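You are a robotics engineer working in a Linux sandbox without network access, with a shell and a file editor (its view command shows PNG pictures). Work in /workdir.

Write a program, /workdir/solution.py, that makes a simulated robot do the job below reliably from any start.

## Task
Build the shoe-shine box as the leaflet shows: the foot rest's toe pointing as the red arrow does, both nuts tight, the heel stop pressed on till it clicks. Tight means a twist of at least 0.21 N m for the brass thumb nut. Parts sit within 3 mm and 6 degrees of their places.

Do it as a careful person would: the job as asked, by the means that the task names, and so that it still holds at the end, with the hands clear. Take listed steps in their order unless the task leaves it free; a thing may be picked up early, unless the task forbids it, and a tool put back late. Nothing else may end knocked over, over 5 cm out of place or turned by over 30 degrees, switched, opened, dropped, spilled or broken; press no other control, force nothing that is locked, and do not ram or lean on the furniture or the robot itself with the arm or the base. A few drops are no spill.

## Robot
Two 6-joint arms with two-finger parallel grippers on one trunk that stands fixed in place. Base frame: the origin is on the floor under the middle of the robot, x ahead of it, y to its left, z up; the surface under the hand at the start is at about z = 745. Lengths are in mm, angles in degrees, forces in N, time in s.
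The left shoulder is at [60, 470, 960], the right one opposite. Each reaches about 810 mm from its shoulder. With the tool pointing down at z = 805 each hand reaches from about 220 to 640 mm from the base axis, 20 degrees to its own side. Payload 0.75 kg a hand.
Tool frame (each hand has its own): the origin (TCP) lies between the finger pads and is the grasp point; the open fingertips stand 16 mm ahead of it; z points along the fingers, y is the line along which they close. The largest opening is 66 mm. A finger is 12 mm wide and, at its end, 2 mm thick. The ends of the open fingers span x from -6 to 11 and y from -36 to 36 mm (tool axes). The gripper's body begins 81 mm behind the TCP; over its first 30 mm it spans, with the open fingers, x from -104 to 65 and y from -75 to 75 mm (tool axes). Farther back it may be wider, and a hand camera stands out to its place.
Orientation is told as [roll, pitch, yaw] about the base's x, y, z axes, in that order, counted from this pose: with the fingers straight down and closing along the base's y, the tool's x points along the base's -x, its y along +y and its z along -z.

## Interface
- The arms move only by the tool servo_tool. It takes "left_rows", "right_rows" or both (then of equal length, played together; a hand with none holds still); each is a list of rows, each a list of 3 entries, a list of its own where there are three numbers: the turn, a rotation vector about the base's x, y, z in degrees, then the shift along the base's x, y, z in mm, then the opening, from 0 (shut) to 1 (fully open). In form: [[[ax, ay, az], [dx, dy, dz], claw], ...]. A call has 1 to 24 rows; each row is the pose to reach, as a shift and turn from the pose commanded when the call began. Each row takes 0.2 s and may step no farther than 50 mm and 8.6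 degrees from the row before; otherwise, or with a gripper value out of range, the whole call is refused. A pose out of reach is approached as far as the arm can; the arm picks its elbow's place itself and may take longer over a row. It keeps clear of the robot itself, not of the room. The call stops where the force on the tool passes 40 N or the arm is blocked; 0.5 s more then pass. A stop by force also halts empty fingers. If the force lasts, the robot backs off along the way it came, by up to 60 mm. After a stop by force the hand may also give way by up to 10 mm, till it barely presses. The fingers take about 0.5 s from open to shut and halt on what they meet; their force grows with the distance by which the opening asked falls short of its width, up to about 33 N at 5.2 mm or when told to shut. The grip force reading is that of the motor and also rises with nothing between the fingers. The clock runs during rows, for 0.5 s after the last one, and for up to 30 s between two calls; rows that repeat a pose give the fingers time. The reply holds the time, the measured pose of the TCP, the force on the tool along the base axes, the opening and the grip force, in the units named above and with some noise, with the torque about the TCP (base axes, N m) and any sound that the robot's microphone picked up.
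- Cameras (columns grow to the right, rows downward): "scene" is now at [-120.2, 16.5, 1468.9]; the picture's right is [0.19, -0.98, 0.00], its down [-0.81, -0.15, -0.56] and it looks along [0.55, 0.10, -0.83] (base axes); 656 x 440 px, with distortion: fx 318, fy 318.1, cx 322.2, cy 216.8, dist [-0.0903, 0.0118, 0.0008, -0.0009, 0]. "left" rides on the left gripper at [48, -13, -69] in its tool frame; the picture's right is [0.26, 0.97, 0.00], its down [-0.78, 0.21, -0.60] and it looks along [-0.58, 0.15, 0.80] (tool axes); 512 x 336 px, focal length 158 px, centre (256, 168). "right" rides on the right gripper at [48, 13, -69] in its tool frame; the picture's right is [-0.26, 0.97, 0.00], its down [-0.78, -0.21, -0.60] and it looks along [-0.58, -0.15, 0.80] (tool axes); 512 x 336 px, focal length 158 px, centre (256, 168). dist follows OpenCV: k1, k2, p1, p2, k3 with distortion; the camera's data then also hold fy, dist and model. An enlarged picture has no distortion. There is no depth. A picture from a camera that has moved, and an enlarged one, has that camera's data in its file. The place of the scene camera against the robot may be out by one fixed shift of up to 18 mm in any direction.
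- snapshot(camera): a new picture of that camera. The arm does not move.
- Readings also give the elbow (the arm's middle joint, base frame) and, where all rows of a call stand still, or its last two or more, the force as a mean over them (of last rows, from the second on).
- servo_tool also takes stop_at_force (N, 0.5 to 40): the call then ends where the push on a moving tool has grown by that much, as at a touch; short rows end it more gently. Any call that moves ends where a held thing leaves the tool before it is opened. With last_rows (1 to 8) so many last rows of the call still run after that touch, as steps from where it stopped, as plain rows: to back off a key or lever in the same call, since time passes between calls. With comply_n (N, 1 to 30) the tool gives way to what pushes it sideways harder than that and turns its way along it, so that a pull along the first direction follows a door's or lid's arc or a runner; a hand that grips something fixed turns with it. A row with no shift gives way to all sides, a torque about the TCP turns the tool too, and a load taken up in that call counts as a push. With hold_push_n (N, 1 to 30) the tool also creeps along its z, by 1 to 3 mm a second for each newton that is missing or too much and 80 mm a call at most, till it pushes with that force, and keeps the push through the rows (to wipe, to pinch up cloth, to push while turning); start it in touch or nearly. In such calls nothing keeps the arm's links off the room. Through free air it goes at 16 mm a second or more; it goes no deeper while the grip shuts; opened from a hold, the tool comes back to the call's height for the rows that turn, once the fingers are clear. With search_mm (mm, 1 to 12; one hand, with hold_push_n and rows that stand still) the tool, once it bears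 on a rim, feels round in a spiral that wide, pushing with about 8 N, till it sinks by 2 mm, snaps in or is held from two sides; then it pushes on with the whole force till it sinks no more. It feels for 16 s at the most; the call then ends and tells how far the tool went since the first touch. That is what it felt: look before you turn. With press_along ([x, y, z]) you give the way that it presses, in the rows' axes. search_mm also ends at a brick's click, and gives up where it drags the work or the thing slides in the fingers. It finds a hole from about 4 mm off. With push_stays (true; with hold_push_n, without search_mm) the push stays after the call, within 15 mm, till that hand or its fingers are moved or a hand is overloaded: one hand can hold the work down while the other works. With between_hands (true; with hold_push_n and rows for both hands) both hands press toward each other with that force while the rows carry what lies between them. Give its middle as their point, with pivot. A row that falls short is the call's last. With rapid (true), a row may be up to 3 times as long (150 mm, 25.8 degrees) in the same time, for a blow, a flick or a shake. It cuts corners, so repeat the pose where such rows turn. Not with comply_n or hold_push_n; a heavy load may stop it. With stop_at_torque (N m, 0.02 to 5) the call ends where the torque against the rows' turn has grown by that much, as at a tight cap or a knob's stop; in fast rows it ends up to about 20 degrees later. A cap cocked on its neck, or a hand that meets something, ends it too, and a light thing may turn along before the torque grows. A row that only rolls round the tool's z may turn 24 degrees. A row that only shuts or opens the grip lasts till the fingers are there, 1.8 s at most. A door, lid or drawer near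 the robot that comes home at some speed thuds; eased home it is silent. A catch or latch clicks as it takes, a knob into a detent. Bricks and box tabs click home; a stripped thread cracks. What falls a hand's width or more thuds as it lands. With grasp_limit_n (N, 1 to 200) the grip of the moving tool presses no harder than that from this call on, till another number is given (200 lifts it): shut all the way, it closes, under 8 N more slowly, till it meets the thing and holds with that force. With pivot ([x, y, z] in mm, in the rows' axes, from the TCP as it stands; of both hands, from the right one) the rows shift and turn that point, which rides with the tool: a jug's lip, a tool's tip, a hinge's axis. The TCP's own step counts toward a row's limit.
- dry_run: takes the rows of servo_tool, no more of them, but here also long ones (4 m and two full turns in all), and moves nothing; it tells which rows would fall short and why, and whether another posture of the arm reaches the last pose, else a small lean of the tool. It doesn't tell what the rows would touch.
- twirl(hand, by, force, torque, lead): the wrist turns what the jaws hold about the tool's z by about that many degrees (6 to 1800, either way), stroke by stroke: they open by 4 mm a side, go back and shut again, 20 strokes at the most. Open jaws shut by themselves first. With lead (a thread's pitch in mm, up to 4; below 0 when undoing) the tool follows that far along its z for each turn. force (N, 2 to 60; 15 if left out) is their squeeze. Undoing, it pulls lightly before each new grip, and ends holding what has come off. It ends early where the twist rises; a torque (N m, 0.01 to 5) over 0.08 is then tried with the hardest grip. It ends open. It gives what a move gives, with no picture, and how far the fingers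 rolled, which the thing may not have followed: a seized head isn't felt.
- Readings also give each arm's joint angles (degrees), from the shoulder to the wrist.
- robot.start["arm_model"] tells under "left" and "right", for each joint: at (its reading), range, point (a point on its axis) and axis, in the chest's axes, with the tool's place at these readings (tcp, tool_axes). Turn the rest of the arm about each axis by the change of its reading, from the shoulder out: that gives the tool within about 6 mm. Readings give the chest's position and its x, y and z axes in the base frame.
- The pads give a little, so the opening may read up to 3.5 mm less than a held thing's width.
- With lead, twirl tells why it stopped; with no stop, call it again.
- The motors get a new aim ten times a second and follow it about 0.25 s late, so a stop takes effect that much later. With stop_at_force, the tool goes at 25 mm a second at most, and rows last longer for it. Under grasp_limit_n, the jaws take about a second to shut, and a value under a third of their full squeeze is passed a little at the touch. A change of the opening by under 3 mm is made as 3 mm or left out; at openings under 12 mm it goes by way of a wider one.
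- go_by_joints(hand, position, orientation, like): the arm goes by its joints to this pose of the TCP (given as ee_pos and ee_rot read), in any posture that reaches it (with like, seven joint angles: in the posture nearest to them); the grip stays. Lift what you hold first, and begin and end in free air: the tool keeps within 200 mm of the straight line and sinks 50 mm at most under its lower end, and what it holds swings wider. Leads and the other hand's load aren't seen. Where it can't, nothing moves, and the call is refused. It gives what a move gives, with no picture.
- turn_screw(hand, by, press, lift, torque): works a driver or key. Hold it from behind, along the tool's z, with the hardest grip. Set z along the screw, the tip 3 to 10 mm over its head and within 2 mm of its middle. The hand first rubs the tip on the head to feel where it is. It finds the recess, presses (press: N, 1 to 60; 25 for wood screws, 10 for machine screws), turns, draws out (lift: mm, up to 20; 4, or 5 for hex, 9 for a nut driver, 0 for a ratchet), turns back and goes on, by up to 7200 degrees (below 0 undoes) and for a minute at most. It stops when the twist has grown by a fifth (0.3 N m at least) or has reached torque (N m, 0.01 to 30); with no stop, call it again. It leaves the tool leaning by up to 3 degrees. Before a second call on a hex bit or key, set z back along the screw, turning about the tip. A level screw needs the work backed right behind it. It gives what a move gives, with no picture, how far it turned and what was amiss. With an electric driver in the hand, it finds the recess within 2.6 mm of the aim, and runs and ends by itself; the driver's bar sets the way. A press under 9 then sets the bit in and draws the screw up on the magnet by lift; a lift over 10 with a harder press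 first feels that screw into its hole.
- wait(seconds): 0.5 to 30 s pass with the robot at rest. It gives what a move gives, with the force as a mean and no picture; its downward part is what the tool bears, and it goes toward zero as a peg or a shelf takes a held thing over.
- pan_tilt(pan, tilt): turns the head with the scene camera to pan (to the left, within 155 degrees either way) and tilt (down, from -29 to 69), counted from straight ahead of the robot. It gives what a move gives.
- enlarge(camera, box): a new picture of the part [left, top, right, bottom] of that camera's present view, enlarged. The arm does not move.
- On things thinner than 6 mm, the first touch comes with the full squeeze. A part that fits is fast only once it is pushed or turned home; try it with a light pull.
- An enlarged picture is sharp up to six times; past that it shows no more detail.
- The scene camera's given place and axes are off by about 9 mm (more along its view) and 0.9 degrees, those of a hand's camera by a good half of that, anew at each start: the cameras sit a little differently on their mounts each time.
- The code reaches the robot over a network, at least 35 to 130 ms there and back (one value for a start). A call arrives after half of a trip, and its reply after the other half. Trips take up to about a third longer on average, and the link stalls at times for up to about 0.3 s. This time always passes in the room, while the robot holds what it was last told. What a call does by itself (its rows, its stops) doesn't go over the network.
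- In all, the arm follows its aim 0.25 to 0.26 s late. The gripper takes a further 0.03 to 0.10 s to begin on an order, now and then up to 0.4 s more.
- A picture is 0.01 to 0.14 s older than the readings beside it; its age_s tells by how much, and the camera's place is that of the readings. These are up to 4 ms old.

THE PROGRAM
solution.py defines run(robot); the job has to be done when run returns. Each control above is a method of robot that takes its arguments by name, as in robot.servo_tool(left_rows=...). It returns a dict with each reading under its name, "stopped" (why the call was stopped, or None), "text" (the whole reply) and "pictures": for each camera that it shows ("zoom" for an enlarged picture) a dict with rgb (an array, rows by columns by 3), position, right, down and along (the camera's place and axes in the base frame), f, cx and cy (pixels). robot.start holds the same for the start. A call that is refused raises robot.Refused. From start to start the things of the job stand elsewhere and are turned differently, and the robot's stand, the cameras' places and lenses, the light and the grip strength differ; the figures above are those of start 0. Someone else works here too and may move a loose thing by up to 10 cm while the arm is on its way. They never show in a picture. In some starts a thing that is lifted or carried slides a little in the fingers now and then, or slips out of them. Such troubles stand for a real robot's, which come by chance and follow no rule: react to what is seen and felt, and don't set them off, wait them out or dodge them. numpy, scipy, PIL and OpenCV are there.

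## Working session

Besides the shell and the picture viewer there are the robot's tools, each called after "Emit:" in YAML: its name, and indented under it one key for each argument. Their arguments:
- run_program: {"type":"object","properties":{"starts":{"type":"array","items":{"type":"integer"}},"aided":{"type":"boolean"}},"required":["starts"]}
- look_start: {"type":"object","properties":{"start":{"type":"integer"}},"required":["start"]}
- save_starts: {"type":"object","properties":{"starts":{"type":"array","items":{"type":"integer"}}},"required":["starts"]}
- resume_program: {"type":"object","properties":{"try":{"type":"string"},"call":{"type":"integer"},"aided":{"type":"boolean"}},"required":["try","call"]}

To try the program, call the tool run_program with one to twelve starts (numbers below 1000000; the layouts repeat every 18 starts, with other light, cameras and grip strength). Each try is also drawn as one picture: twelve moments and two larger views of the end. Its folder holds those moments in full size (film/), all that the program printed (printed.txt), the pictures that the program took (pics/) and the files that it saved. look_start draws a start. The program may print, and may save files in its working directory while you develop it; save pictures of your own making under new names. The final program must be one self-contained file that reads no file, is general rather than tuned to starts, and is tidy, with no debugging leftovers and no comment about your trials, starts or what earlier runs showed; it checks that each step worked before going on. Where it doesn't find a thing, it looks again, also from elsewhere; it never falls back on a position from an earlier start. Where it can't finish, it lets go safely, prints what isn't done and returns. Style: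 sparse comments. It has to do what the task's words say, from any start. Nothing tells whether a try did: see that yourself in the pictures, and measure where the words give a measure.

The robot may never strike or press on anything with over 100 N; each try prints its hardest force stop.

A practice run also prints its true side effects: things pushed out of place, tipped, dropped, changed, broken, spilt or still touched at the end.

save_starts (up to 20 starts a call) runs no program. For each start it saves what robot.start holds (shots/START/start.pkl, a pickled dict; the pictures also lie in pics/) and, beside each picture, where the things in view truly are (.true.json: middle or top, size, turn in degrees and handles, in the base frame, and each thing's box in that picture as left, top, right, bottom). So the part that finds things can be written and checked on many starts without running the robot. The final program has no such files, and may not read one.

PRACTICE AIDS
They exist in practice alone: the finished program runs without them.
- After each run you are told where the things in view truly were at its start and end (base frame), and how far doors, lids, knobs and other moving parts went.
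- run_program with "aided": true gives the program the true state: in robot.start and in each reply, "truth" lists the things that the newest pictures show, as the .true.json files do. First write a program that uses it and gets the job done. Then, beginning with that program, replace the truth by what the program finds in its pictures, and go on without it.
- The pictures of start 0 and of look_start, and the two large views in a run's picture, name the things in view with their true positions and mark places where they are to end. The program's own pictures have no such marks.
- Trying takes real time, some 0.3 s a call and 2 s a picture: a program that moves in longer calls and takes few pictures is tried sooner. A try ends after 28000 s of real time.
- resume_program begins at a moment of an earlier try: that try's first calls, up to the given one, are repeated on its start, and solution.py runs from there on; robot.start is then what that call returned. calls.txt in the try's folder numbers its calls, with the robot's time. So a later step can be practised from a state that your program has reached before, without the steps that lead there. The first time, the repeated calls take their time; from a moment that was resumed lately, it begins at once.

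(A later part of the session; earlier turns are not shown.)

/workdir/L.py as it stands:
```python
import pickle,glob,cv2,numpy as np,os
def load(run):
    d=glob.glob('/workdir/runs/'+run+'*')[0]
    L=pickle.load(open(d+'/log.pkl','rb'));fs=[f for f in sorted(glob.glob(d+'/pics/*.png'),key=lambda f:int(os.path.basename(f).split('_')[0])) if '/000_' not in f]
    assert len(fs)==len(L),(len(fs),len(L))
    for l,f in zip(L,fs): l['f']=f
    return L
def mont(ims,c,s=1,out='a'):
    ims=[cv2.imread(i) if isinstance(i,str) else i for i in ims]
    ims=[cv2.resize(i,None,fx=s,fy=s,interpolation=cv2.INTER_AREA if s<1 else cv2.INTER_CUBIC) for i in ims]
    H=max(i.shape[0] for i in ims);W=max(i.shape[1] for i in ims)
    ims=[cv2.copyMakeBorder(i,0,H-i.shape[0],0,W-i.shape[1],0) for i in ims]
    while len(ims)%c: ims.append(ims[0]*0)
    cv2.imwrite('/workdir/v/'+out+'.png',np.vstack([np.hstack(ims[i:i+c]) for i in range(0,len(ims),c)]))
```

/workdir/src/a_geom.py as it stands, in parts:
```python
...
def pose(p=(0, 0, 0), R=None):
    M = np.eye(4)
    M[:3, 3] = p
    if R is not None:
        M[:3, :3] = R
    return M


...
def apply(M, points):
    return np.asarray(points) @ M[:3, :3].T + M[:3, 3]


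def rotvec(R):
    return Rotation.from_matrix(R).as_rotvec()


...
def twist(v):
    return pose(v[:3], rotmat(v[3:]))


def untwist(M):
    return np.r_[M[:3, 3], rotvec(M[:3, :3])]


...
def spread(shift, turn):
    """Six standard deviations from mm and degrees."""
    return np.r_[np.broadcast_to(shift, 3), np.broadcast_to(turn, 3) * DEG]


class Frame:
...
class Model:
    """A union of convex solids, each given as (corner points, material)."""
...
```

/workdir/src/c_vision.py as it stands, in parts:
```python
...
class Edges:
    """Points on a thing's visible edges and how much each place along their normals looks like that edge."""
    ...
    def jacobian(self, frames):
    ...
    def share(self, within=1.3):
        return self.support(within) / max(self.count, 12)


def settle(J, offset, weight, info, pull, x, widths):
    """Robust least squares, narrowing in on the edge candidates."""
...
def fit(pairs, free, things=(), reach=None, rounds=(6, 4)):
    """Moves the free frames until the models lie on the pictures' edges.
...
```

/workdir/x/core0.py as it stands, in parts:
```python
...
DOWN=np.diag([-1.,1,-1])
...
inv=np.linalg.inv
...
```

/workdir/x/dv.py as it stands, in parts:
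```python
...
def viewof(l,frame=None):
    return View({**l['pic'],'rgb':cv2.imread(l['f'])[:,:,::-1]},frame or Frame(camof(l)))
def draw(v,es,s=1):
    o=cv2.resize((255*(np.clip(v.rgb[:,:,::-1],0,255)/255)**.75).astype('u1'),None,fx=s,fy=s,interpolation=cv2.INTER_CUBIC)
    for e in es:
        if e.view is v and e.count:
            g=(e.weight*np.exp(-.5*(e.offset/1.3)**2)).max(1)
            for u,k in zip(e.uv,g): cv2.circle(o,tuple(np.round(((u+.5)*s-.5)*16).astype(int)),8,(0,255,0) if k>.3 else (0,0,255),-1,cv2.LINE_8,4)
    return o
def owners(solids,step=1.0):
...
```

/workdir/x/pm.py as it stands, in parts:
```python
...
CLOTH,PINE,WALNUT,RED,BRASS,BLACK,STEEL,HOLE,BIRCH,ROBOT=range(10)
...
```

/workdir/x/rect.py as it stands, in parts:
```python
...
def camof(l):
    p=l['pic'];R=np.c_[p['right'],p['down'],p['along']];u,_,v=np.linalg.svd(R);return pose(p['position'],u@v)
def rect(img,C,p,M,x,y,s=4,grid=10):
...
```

View /workdir/start0/pics/000_scene.png

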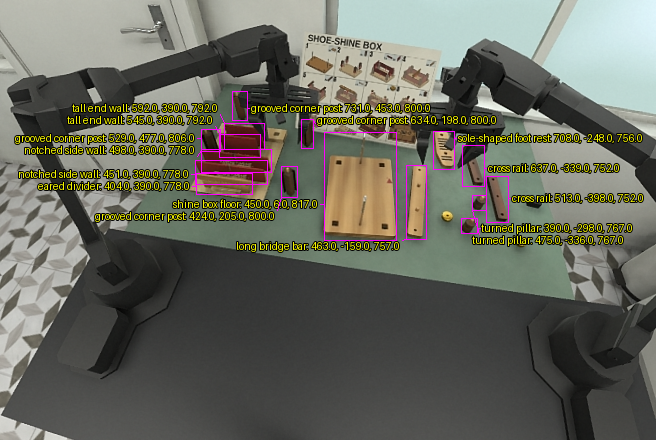

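```bash
cd /workdir && cat x/rect.py; cat t3.py; ls start0 start0/pics pics; python -c "
import json
for t in json.load(open('shots/0/pics/000_scene.true.json'))['things']: print(t)
"; sed -i "s#glob.glob('/workdir/runs/'+run+'\*')\[0\]#'/workdir/runs/'+run#" L.py; python -c "
from L import *
ims=[]
for s in range(0,6):
    L=load('006_start%d'%s); ims.append(L[0]['f'])
mont(ims,2,1.2,'a')
"
```

```text
import sys;sys.path.insert(0,'/workdir')
exec(open('/workdir/src/a_geom.py').read())
from L import *
def camof(l):
    p=l['pic'];R=np.c_[p['right'],p['down'],p['along']];u,_,v=np.linalg.svd(R);return pose(p['position'],u@v)
def rect(img,C,p,M,x,y,s=4,grid=10):
    X,Y=np.meshgrid(np.arange(x[0],x[1],1/s),np.arange(y[1],y[0],-1/s))
    P=apply(inv(C)@M,np.stack([X,Y,X*0],-1))
    o=cv2.remap(img,(p['cx']+p['f']*P[...,0]/P[...,2]).astype('f'),(p['cy']+p['f']*P[...,1]/P[...,2]).astype('f'),cv2.INTER_CUBIC)
    o=(255*(o/255.)**.7).astype('u1')
    for g in range(-300,300,grid):
        if x[0]<=g<x[1]: u=int(round((g-x[0])*s));o[::3,u]=(255,255,0);cv2.putText(o,str(g),(u+1,10),0,.33,(255,255,255))
        if y[0]<g<=y[1]: v=int(round((y[1]-g)*s));o[v,::3]=(255,255,0);cv2.putText(o,str(g),(1,v-1),0,.33,(255,255,255))
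    return o
exec(open('x/dv.py').read())
L=load('004')
P=[('rest',Frame(flat(708,-248,745,-175*DEG)@flat(-2.5,0))),('rail',Frame(flat(513,-398,745,-87*DEG))),('rail',Frame(flat(637,-339,745,96*DEG))),('bridge',Frame(flat(463,-159,745,-3*DEG))),('floor',Frame(flat(450,6,745,5*DEG)))]
for n,f in P: f.model=mk(n)
T=[f for _,f in P];vs={}
for i in [51,52,53,54,55,57,21]:
    v=pre(L[i]);es,_=fit([(v,f) for f in T],{v.frame:spread(4,1)},T,reach=45,rounds=(12,6,4));vs[i]=v
es=tune(P[:1],list(vs.values()),{**{v.frame:spread(1,.2) for v in vs.values()},T[0]:spread([2,2,0],[0,0,1])},fixed=['top'])
# heel
l=L[43];v=pre(l);r=v.rays(np.array([[249.,203.]]))[0];c=v.frame.world[:3,3];p=c+r*(765-c[2])/r[2];print(p)
best=[]
for y in range(0,180,20):
    H=Frame(flat(p[0],p[1],745,y*DEG),model=mk('heel'));es,_=fit([(v,H)],{H:spread([3,3,0],[0,0,10])},reach=20);best.append((es[0].share(3),H))
H=max(best,key=lambda b:b[0])[1];hv=[]
for i in (43,44,45,46):
    v=pre(L[i]);fit([(v,H)],{v.frame:spread(4,1)},reach=45,rounds=(12,6,4));hv.append(v)
es=tune([('heel',H)],hv,{**{v.frame:spread(1.5,.3) for v in hv},H:spread([2,2,0],[0,0,3])},its=(14,12,10,8,6,4,4))
ims=[draw(v,es,2)[250:560,350:700] for v in hv]
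# rack
W=[('divider',Frame(flat(404,390,751,-90*DEG))),('side',Frame(flat(451,390,751,-90*DEG))),('side',Frame(flat(498,390,751,-90*DEG))),('end',Frame(flat(545,390,751,-90*DEG))),('end',Frame(flat(592,390,751,-90*DEG))),('post',Frame(flat(529,477,751,8*DEG)))]
for n,f in W: f.model=mk(n)
T=[f for _,f in W];vs={}
for i in range(15,21):
    v=pre(L[i]);es,_=fit([(v,f) for f in T],{v.frame:spread(4,1)},T,reach=35,rounds=(12,6,4));vs[i]=v
es=tune(W[:5],list(vs.values()),{**{v.frame:spread(1.5,.3) for v in vs.values()},**{f:spread([1,.5,0],[1,0,.5]) for f in T[:5]}},fixed=['L','h'],others=T[5:])
for f in T[:5]: print(untwist(inv(flat(498,390,751,-90*DEG))@f.local)/[1,1,1,DEG,DEG,DEG])
o=[rect(cv2.imread(L[i]['f']),vs[i].frame.world,L[i]['pic'],flat(498,390,z,0),(-150,190),(-125,125),2,20) for i,z in ((16,751),(17,766))]
mont(ims,4,1,'b');mont(o+[draw(vs[i],es,1.33) for i in (19,20)],2,1)
pics:

start0:
pics

start0/pics:
000_left.json
000_left.png
000_right.json
000_right.png
000_scene.json
000_scene.png
{'name': 'shine box floor', 'centre': [450.0, 6.0, 817.0], 'size': [280.0, 190.0, 143.0], 'yaw': 5.0, 'tilt': 0, 'foot_top_z': [745.0, 888.0], 'box': [324, 132, 396, 240]}
{'name': 'grooved corner post', 'centre': [634.0, 198.0, 800.0], 'size': [28.0, 28.0, 110.0], 'yaw': -123.0, 'tilt': 0, 'foot_top_z': [745.0, 855.0], 'box': [301, 119, 313, 148]}
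{'name': 'grooved corner post', 'centre': [731.0, 453.0, 800.0], 'size': [28.0, 28.0, 110.0], 'yaw': -158.0, 'tilt': 0, 'foot_top_z': [745.0, 855.0], 'box': [232, 91, 247, 120]}
{'name': 'grooved corner post', 'centre': [424.0, 205.0, 800.0], 'size': [28.0, 28.0, 110.0], 'yaw': -22.0, 'tilt': 0, 'foot_top_z': [745.0, 855.0], 'box': [281, 166, 297, 197]}
{'name': 'grooved corner post', 'centre': [529.0, 477.0, 806.0], 'size': [28.0, 28.0, 110.0], 'yaw': 8.0, 'tilt': 0, 'foot_top_z': [751.0, 861.0], 'box': [201, 129, 220, 151]}
{'name': 'notched side wall', 'centre': [451.0, 390.0, 778.0], 'size': [209.0, 6.0, 55.0], 'yaw': -90.0, 'tilt': 0, 'foot_top_z': [751.0, 806.0], 'box': [195, 160, 267, 184]}
{'name': 'tall end wall', 'centre': [545.0, 390.0, 792.0], 'size': [117.0, 6.0, 83.0], 'yaw': -90.0, 'tilt': 0, 'foot_top_z': [751.0, 834.0], 'box': [219, 134, 260, 157]}
{'name': 'notched side wall', 'centre': [498.0, 390.0, 778.0], 'size': [209.0, 6.0, 55.0], 'yaw': -90.0, 'tilt': 0, 'foot_top_z': [751.0, 806.0], 'box': [201, 149, 271, 172]}
{'name': 'tall end wall', 'centre': [592.0, 390.0, 792.0], 'size': [117.0, 6.0, 83.0], 'yaw': -90.0, 'tilt': 0, 'foot_top_z': [751.0, 834.0], 'box': [224, 123, 264, 149]}
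{'name': 'eared divider', 'centre': [404.0, 390.0, 778.0], 'size': [163.0, 6.0, 55.0], 'yaw': -90.0, 'tilt': 0, 'foot_top_z': [751.0, 806.0], 'box': [196, 173, 252, 194]}
{'name': 'cross rail', 'centre': [637.0, -339.0, 752.0], 'size': [28.0, 160.0, 14.0], 'yaw': 96.0, 'tilt': 0, 'foot_top_z': [745.0, 759.0], 'box': [462, 145, 484, 186]}
{'name': 'turned pillar', 'centre': [390.0, -298.0, 767.0], 'size': [28.0, 28.0, 45.0], 'yaw': -83.0, 'tilt': 0, 'foot_top_z': [745.0, 790.0], 'box': [461, 218, 477, 233]}
{'name': 'cross rail', 'centre': [513.0, -398.0, 752.0], 'size': [28.0, 160.0, 14.0], 'yaw': -87.0, 'tilt': 0, 'foot_top_z': [745.0, 759.0], 'box': [486, 176, 508, 222]}
{'name': 'turned pillar', 'centre': [475.0, -336.0, 767.0], 'size': [28.0, 28.0, 45.0], 'yaw': 180.0, 'tilt': 0, 'foot_top_z': [745.0, 790.0], 'box': [472, 195, 486, 210]}
{'name': 'long bridge bar', 'centre': [463.0, -159.0, 757.0], 'size': [256.0, 40.0, 25.0], 'yaw': -3.0, 'tilt': 0, 'foot_top_z': [745.0, 770.0], 'box': [406, 165, 426, 239]}
{'name': 'sole-shaped foot rest', 'centre': [708.0, -248.0, 756.0], 'size': [195.0, 59.0, 22.0], 'yaw': -175.0, 'tilt': 0, 'foot_top_z': [745.0, 767.0], 'box': [433, 131, 454, 169]}
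```

View /workdir/v/a.png

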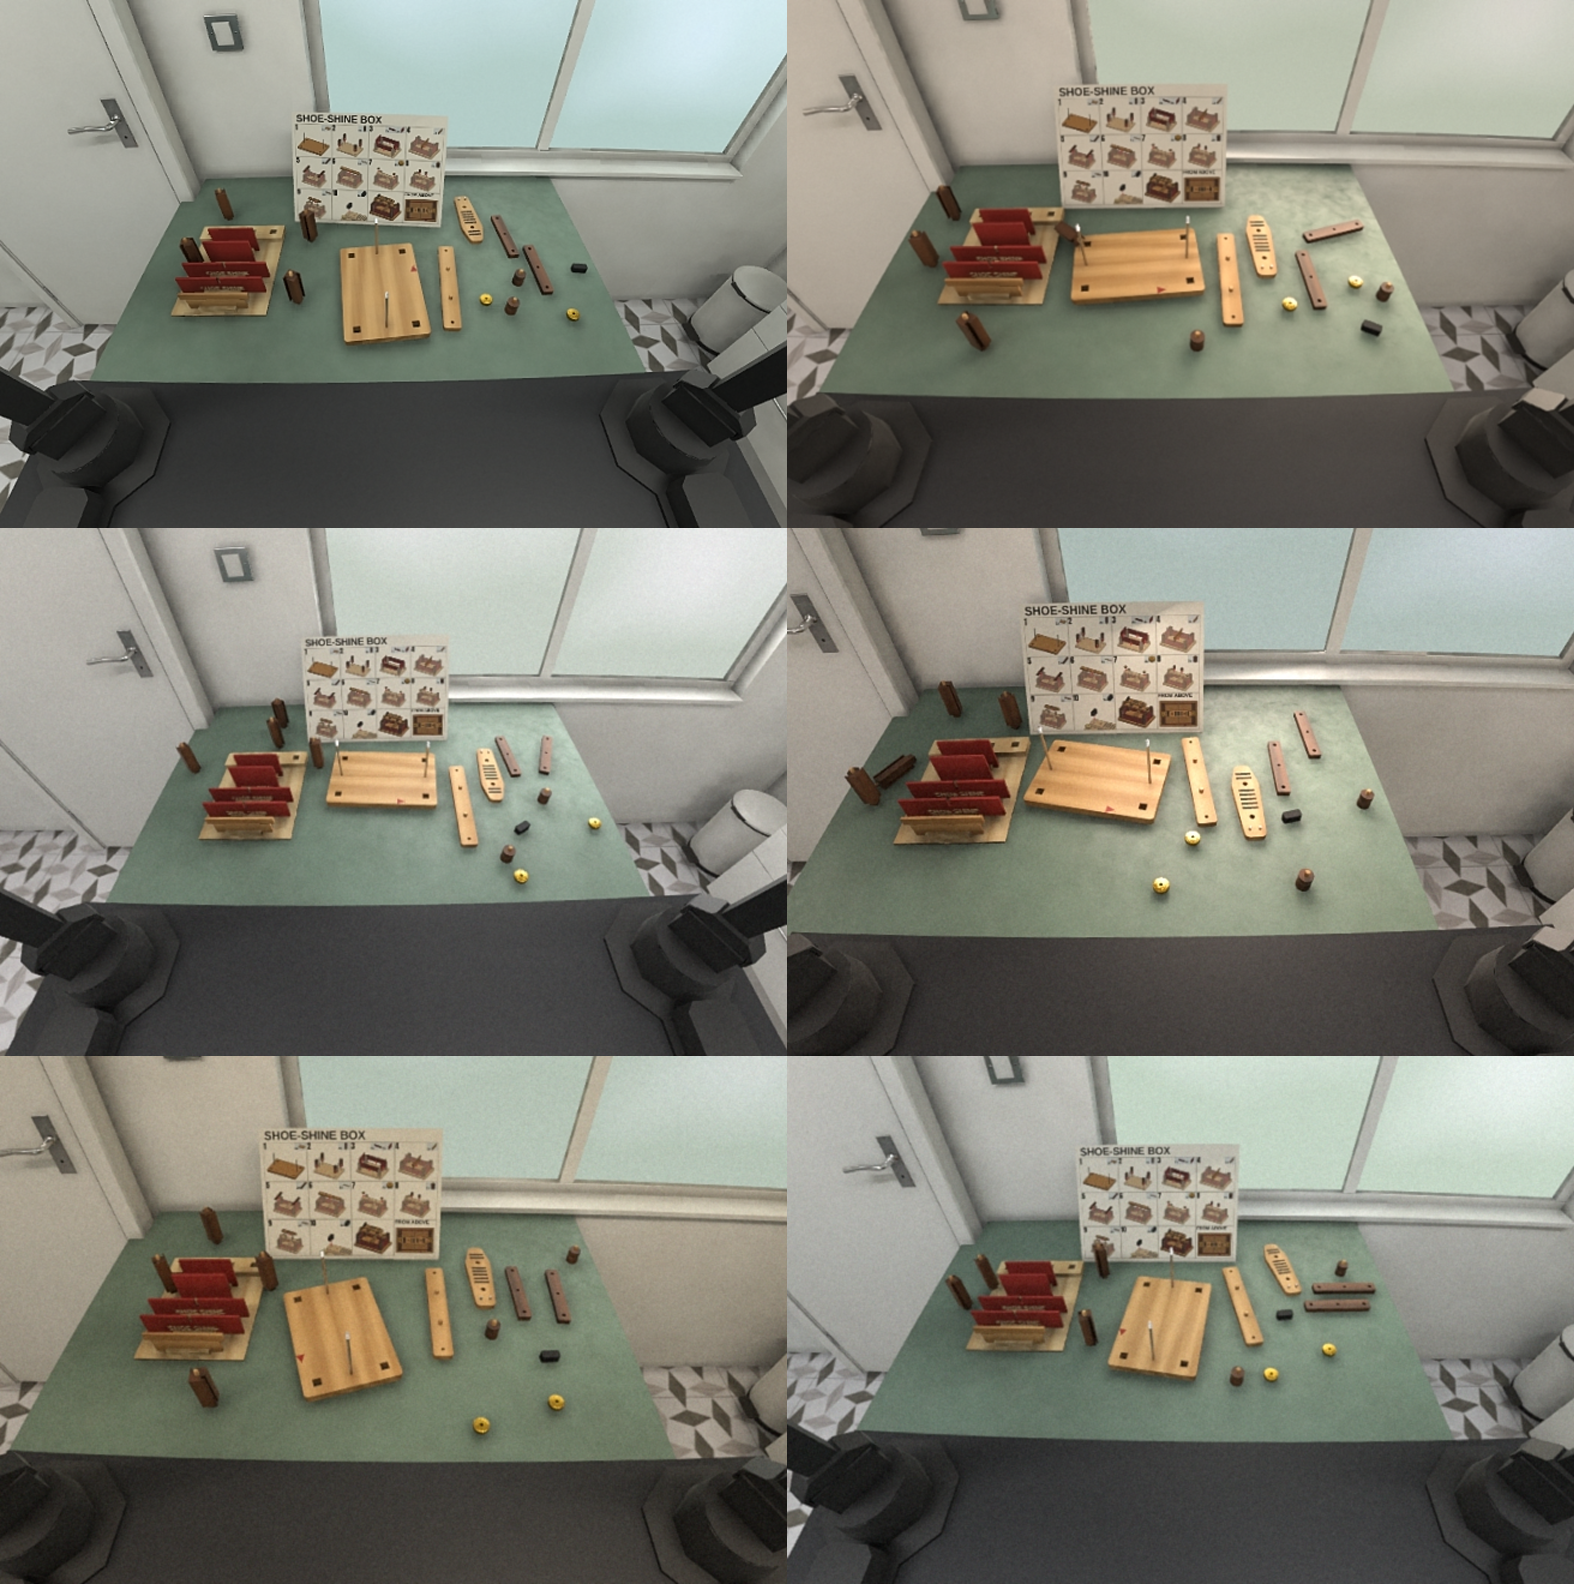

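```bash
cd /workdir && python -c "
from L import *
L=load('006_start3')
print([(i,l['cam'],l['tag']) for i,l in enumerate(L)])
t=[l['f'] for l in L if l['tag']=='tile']
mont([t[5],t[4],t[3],t[2],t[1],t[0]],3,1,'b')
"
```

```text
[(0, 'scene', 'all'), (1, 'scene', 'tile'), (2, 'scene', 'tile'), (3, 'scene', 'tile'), (4, 'scene', 'tile'), (5, 'scene', 'tile'), (6, 'scene', 'tile'), (7, 'left', 'finger'), (8, 'left', 'finger'), (9, 'left', 'finger'), (10, 'left', 'full'), (11, 'left', 'over'), (12, 'left', 'over'), (13, 'left', 'floor'), (14, 'left', 'floor'), (15, 'left', 'floor'), (16, 'left', 'floor'), (17, 'left', 'lash'), (18, 'left', 'lash'), (19, 'left', 'floor'), (20, 'left', 'floor'), (21, 'left', 'floor'), (22, 'left', 'floor'), (23, 'left', 'lash'), (24, 'left', 'lash'), (25, 'right', 'finger'), (26, 'right', 'finger'), (27, 'right', 'finger'), (28, 'right', 'full'), (29, 'right', 'floor'), (30, 'right', 'floor'), (31, 'right', 'floor'), (32, 'right', 'floor'), (33, 'right', 'lash'), (34, 'right', 'lash'), (35, 'right', 'floor'), (36, 'right', 'floor'), (37, 'right', 'floor'), (38, 'right', 'floor'), (39, 'right', 'lash'), (40, 'right', 'lash')]
```

View /workdir/v/b.png

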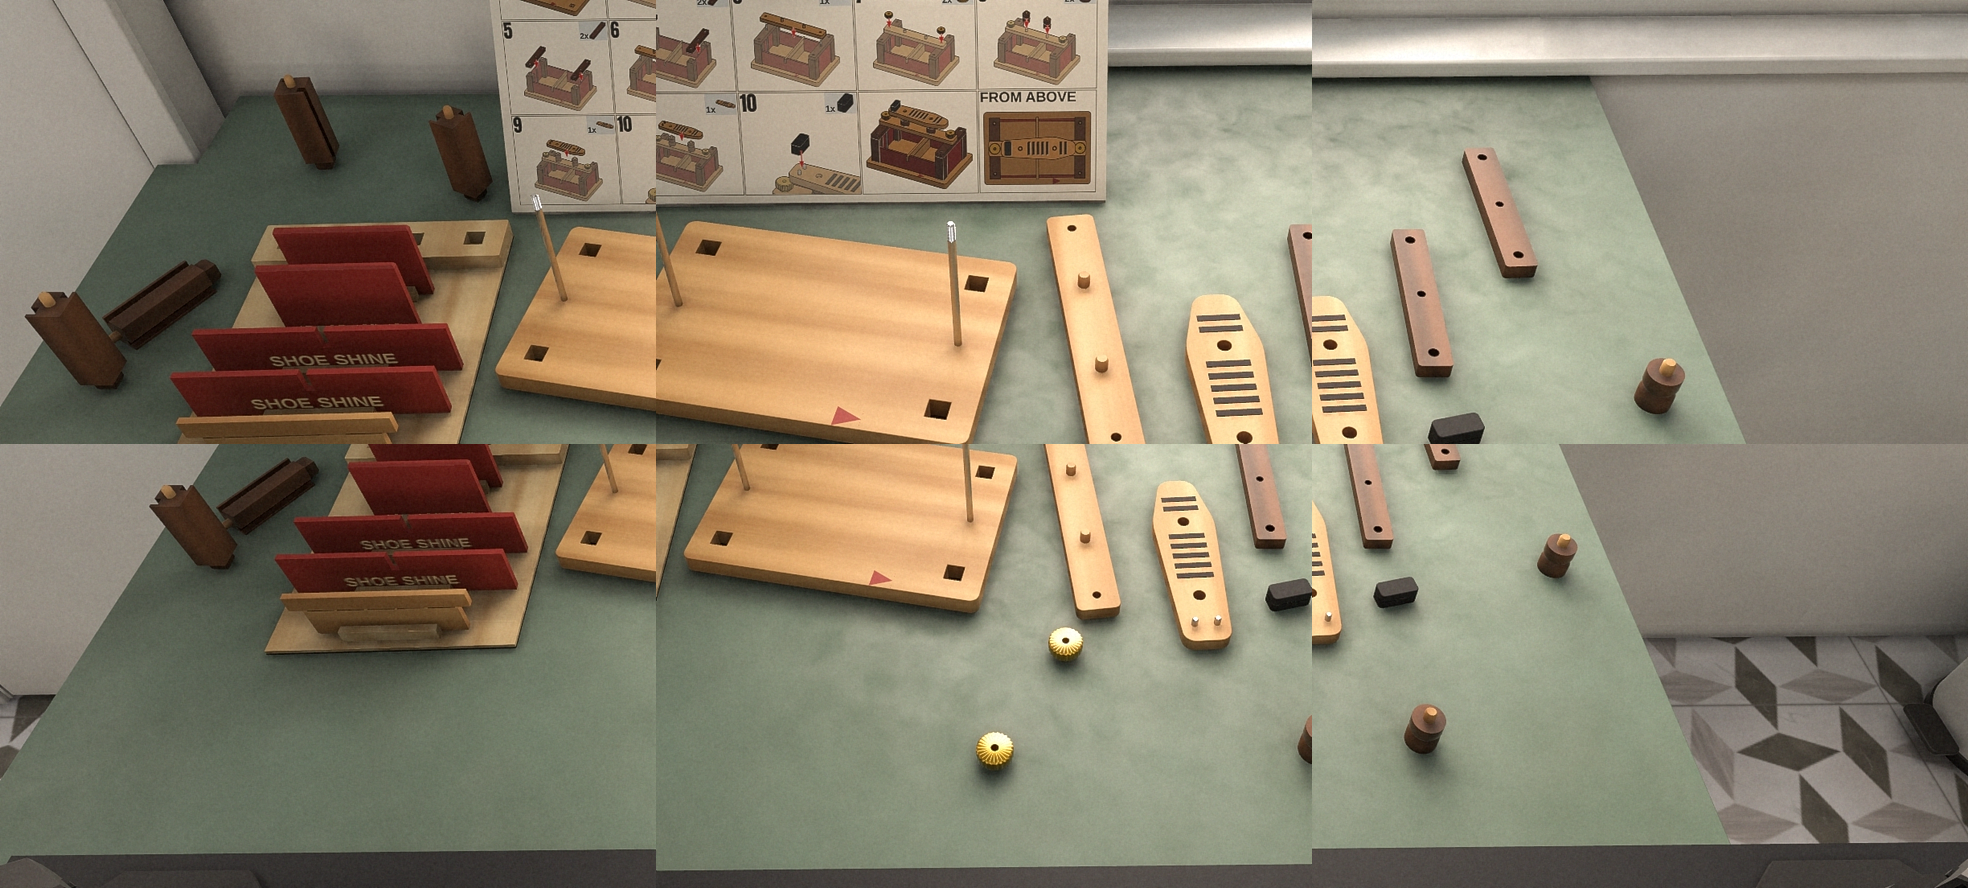

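```bash
cd /workdir && python -c "
from L import *
L=load('006_start3')
mont([L[i]['f'] for i in (7,8,9,25,26,27,10,11,12)],3,1.2,'a')
L=load('006_start0')
t=[l['f'] for l in L if l['tag']=='side']
mont(t[::2]+t[1::2],3,1,'b')
"
```

```text
(no output)
```

View /workdir/v/a.png

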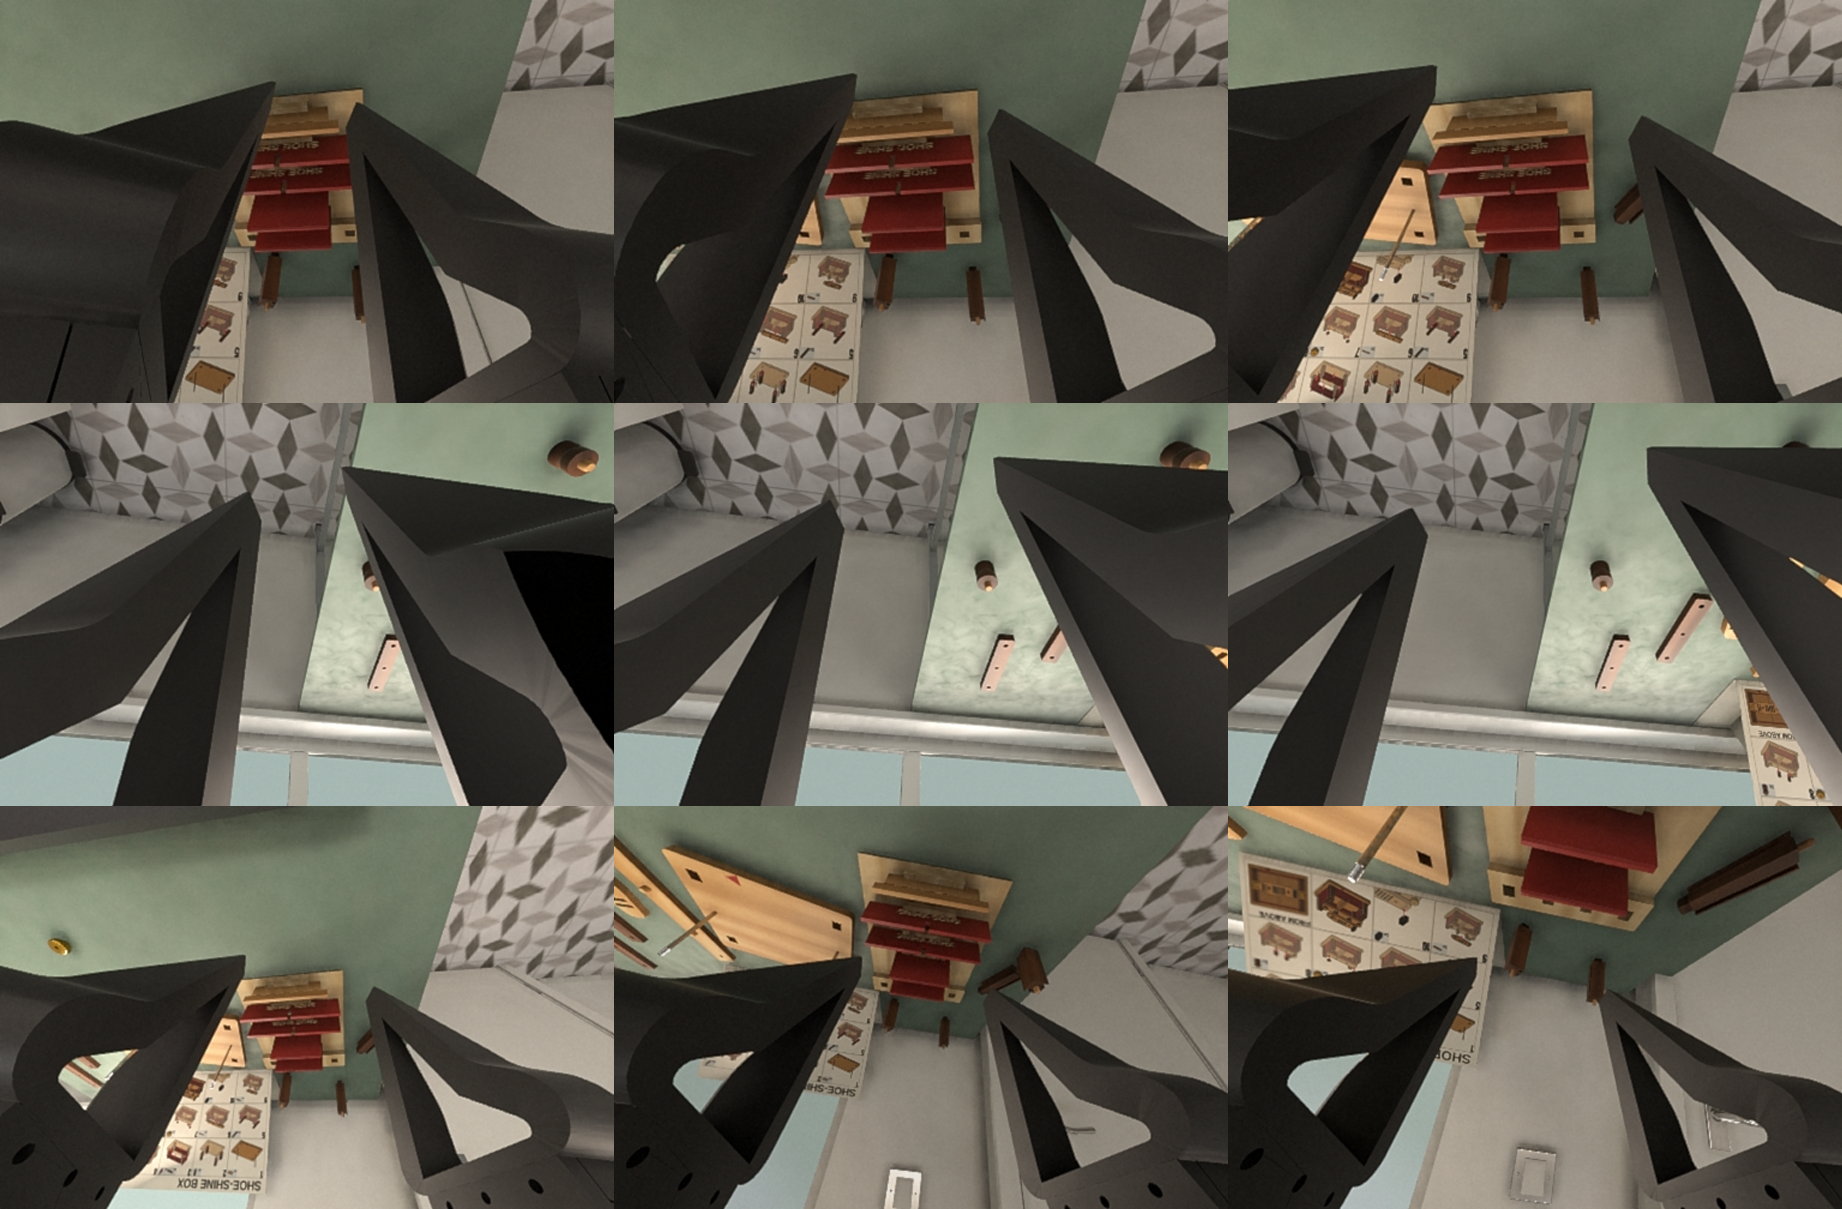

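View /workdir/v/b.png

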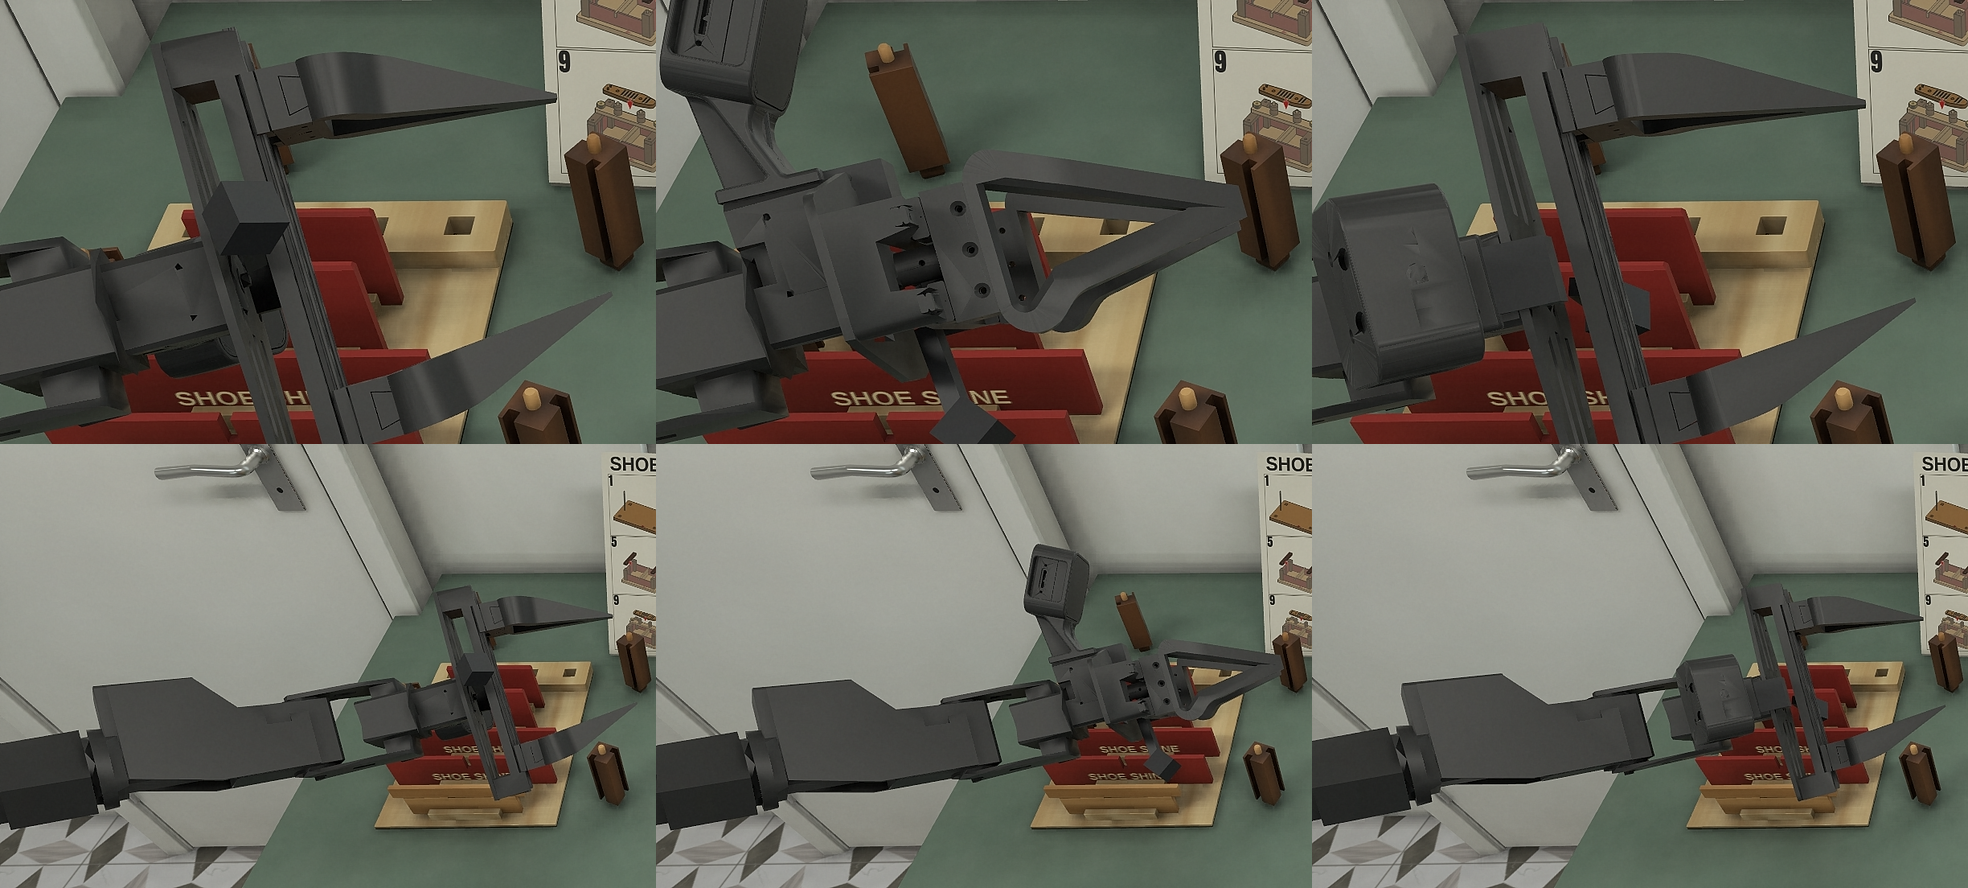

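```bash
cd /workdir && cat > t4.py <<'E'
exec(open('x/dv.py').read())
L=[l for l in load('006_start0') if l['tag']=='side']
def tcp(l,h): return pose(l['read'][h+'_ee_pos'],Rotation.from_euler('xyz',l['read'][h+'_ee_rot'],degrees=True).as_matrix()@DOWN)
o=[]
for k,l in enumerate(L):
    M=tcp(l,'left');C=camof(l);print(k,apply(inv(M),C[:3,3]))
    if k in(2,3): P=M@pose((0,33 if apply(inv(M),C[:3,3])[1]>0 else -33,0),np.array([[0,1,0],[0,0,1],[1,0,0.]]))
    else: P=M@pose((0,0,0),np.array([[0,0,-1],[0,1,0],[1,0,0.]]))
    if k%2==0: o.append(rect(cv2.imread(l['f']),C,l['pic'],P,(-150,30),(-100,100),3.5,10))
mont(o,3,1)
E
python t4.py
```

```text
0 [526.95   2.26 -19.45]
1 [526.95   2.26 -19.45]
2 [   6.83 -522.3     4.52]
3 [   6.83 -522.3     4.52]
4 [-524.41   -1.97    0.99]
5 [-524.41   -1.97    0.99]
```

View /workdir/v/a.png

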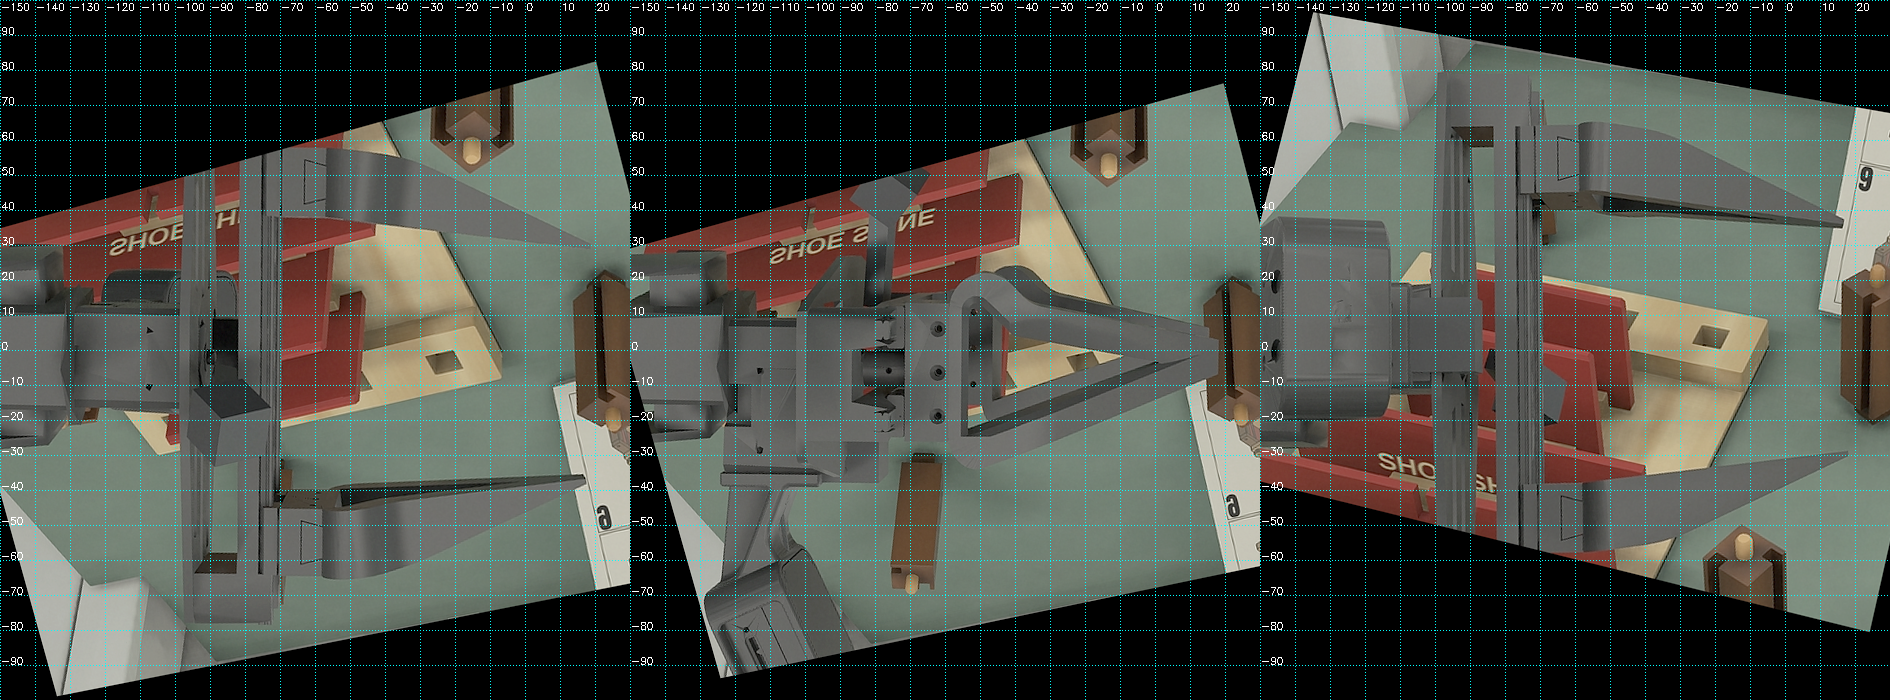

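```bash
cd /workdir && cat >> x/dv.py <<'E'
def tcp(l,h): return pose(l['read'][h+'_ee_pos'],Rotation.from_euler('xyz',l['read'][h+'_ee_rot'],degrees=True).as_matrix()@DOWN)
RUNS=['006_start%d'%s for s in range(12)]+['007_start%d'%s for s in range(12,18)]
import json
def truth(s): return json.load(open('/workdir/shots/%d/pics/000_scene.true.json'%s))['things']
E
cat > t5.py <<'E'
exec(open('x/dv.py').read())
P=dict(x0=-1.5,x1=5.5,yi=0.,yo=2.,b0=-18.,b1=17.,i0=4.5,i1=4.5,o1=21.)
def jaws(w,x0,x1,yi,yo,b0,b1,i0,i1,o1):
    out=[]
    for s in(-1,1):
        p=np.array([(x0,yi,16),(x1,yi,16),(x0,yo,16),(x1,yo,16),(b0,i0,-30),(b1,i1,-30),(b0+2,o1-2,-30),(b1,o1,-30)])
        out.append(((p+[0,w/2,0])*[1,s,1],BLACK))
    return out
def block(w): return Model(*[box((-30,27),sorted((s*(w/2+1),s*(w/2+30))),(-60,-27),ROBOT) for s in(-1,1)])
sets=[]
for r in RUNS:
    L=load(r)
    for h in('left','right'):
        ls=[l for l in L if l['tag']=='finger' and l['cam']==h]
        F=Frame(inv(tcp(ls[0],h))@camof(ls[0]));sets.append((r,h,F,F.local.copy(),[(viewof(l,F),l['read'][h+'_grip_width']) for l in ls]))
print([w for _,w in sets[0][4]],sets[0][3])
keys=list(P)
for it,R in enumerate((0,14,10,8,6,4,4,4)):
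    Hs=np.eye(len(keys))/3**2;g=np.zeros(len(keys));ims=[];sh=[]
    for r,h,F,F0,vs in sets:
        J=[];es=[];pairs=[]
        for v,w in vs:
            v.blockers=[Frame(np.eye(4),model=block(w))];pairs.append((v,Frame(np.eye(4),model=Model(*jaws(w,**P)))))
        if it in(0,3): F.local=F0.copy();es,_=fit(pairs,{F:spread(3.5,.6)},reach=50,rounds=(14,))
        if it==0: continue
        es=[]
        for (v,T),(_,w) in zip(pairs,vs):
            e=Edges(v,T,[],R);ow=owners(jaws(w,**P));ia,ib,fr=ow[:,0].astype(int),ow[:,1].astype(int),ow[:,2:]
            M=inv(F.world);p=e.p;pull=np.c_[e.across,-(e.across*p[:,:2]).sum(1)/p[:,2]]*(v.f/p[:,2:])@M[:3,:3];cols=[]
            for k in keys:
                c=(np.vstack([p for p,_ in jaws(w,**{**P,k:P[k]+.01})])-T.model.corners)/.01;cols.append((pull*(c[ia]*(1-fr)+c[ib]*fr)[e.index]).sum(1))
            J.append(np.c_[e.jacobian([F]),np.array(cols).T]);es.append(e)
        J=np.vstack(J);off=np.vstack([e.offset for e in es]);wt=np.vstack([e.weight for e in es]);info=np.diag(1/np.r_[spread(3.5,.5),np.full(len(keys),3.)]**2)*5
        away=np.r_[untwist(inv(F0)@F.local),np.zeros(len(keys))]
        x,H,_=settle(J,off,wt,info,-info@away,np.zeros(len(info)),[R/2,R/2,R/3,R/4])
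        S=inv(inv(H)[6:,6:]);Hs+=S-info[6:,6:];g+=S@x[6:];F.x=x;F.H=H;sh.append(np.mean([e.share(1.5) for e in es]));F.es=es
    if it==0: continue
    d=np.linalg.solve(Hs,g)
    for r,h,F,F0,vs in sets: F.local=F.local@twist(F.x[:6]-np.linalg.solve(F.H[:6,:6],F.H[:6,6:]@(d-F.x[6:])))
    for k,dx in zip(keys,d): P[k]+=dx
    print(it,{k:round(float(v),2) for k,v in P.items()},np.mean(sh).round(2),np.min(sh).round(2))
D=np.array([np.r_[F.local[:3,3]-F0[:3,3],rotvec(F.local[:3,:3]@F0[:3,:3].T)/DEG] for r,h,F,F0,vs in sets])
for k in(0,1): print(D[k::2].mean(0),D[k::2].std(0))
print(np.array(sh))
pickle.dump({(r,h):F.local for r,h,F,F0,vs in sets},open('x/mounts.pkl','wb'))
mont([draw(v,sets[k][2].es) for k in(6,7) for v,_ in sets[k][4]],3,1.2)
E
time python t5.py
```

```text
[26.0, 46.0, 65.9] [[  0.26  -0.77  -0.58  47.84]
 [  0.97   0.21   0.15 -12.63]
 [  0.    -0.6    0.8  -69.04]
 [  0.     0.     0.     1.  ]]Traceback (most recent call last):
  File "/workdir/t5.py", line 29, in <module>
    M=inv(F.world);p=e.p;pull=np.c_[e.across,-(e.across*p[:,:2]).sum(1)/p[:,2]]*(v.f/p[:,2:])@M[:3,:3];cols=[]
                     ^^^
AttributeError: 'Edges' object has no attribute 'p'

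real	0m3.086s
user	0m2.920s
sys	0m0.264s
```

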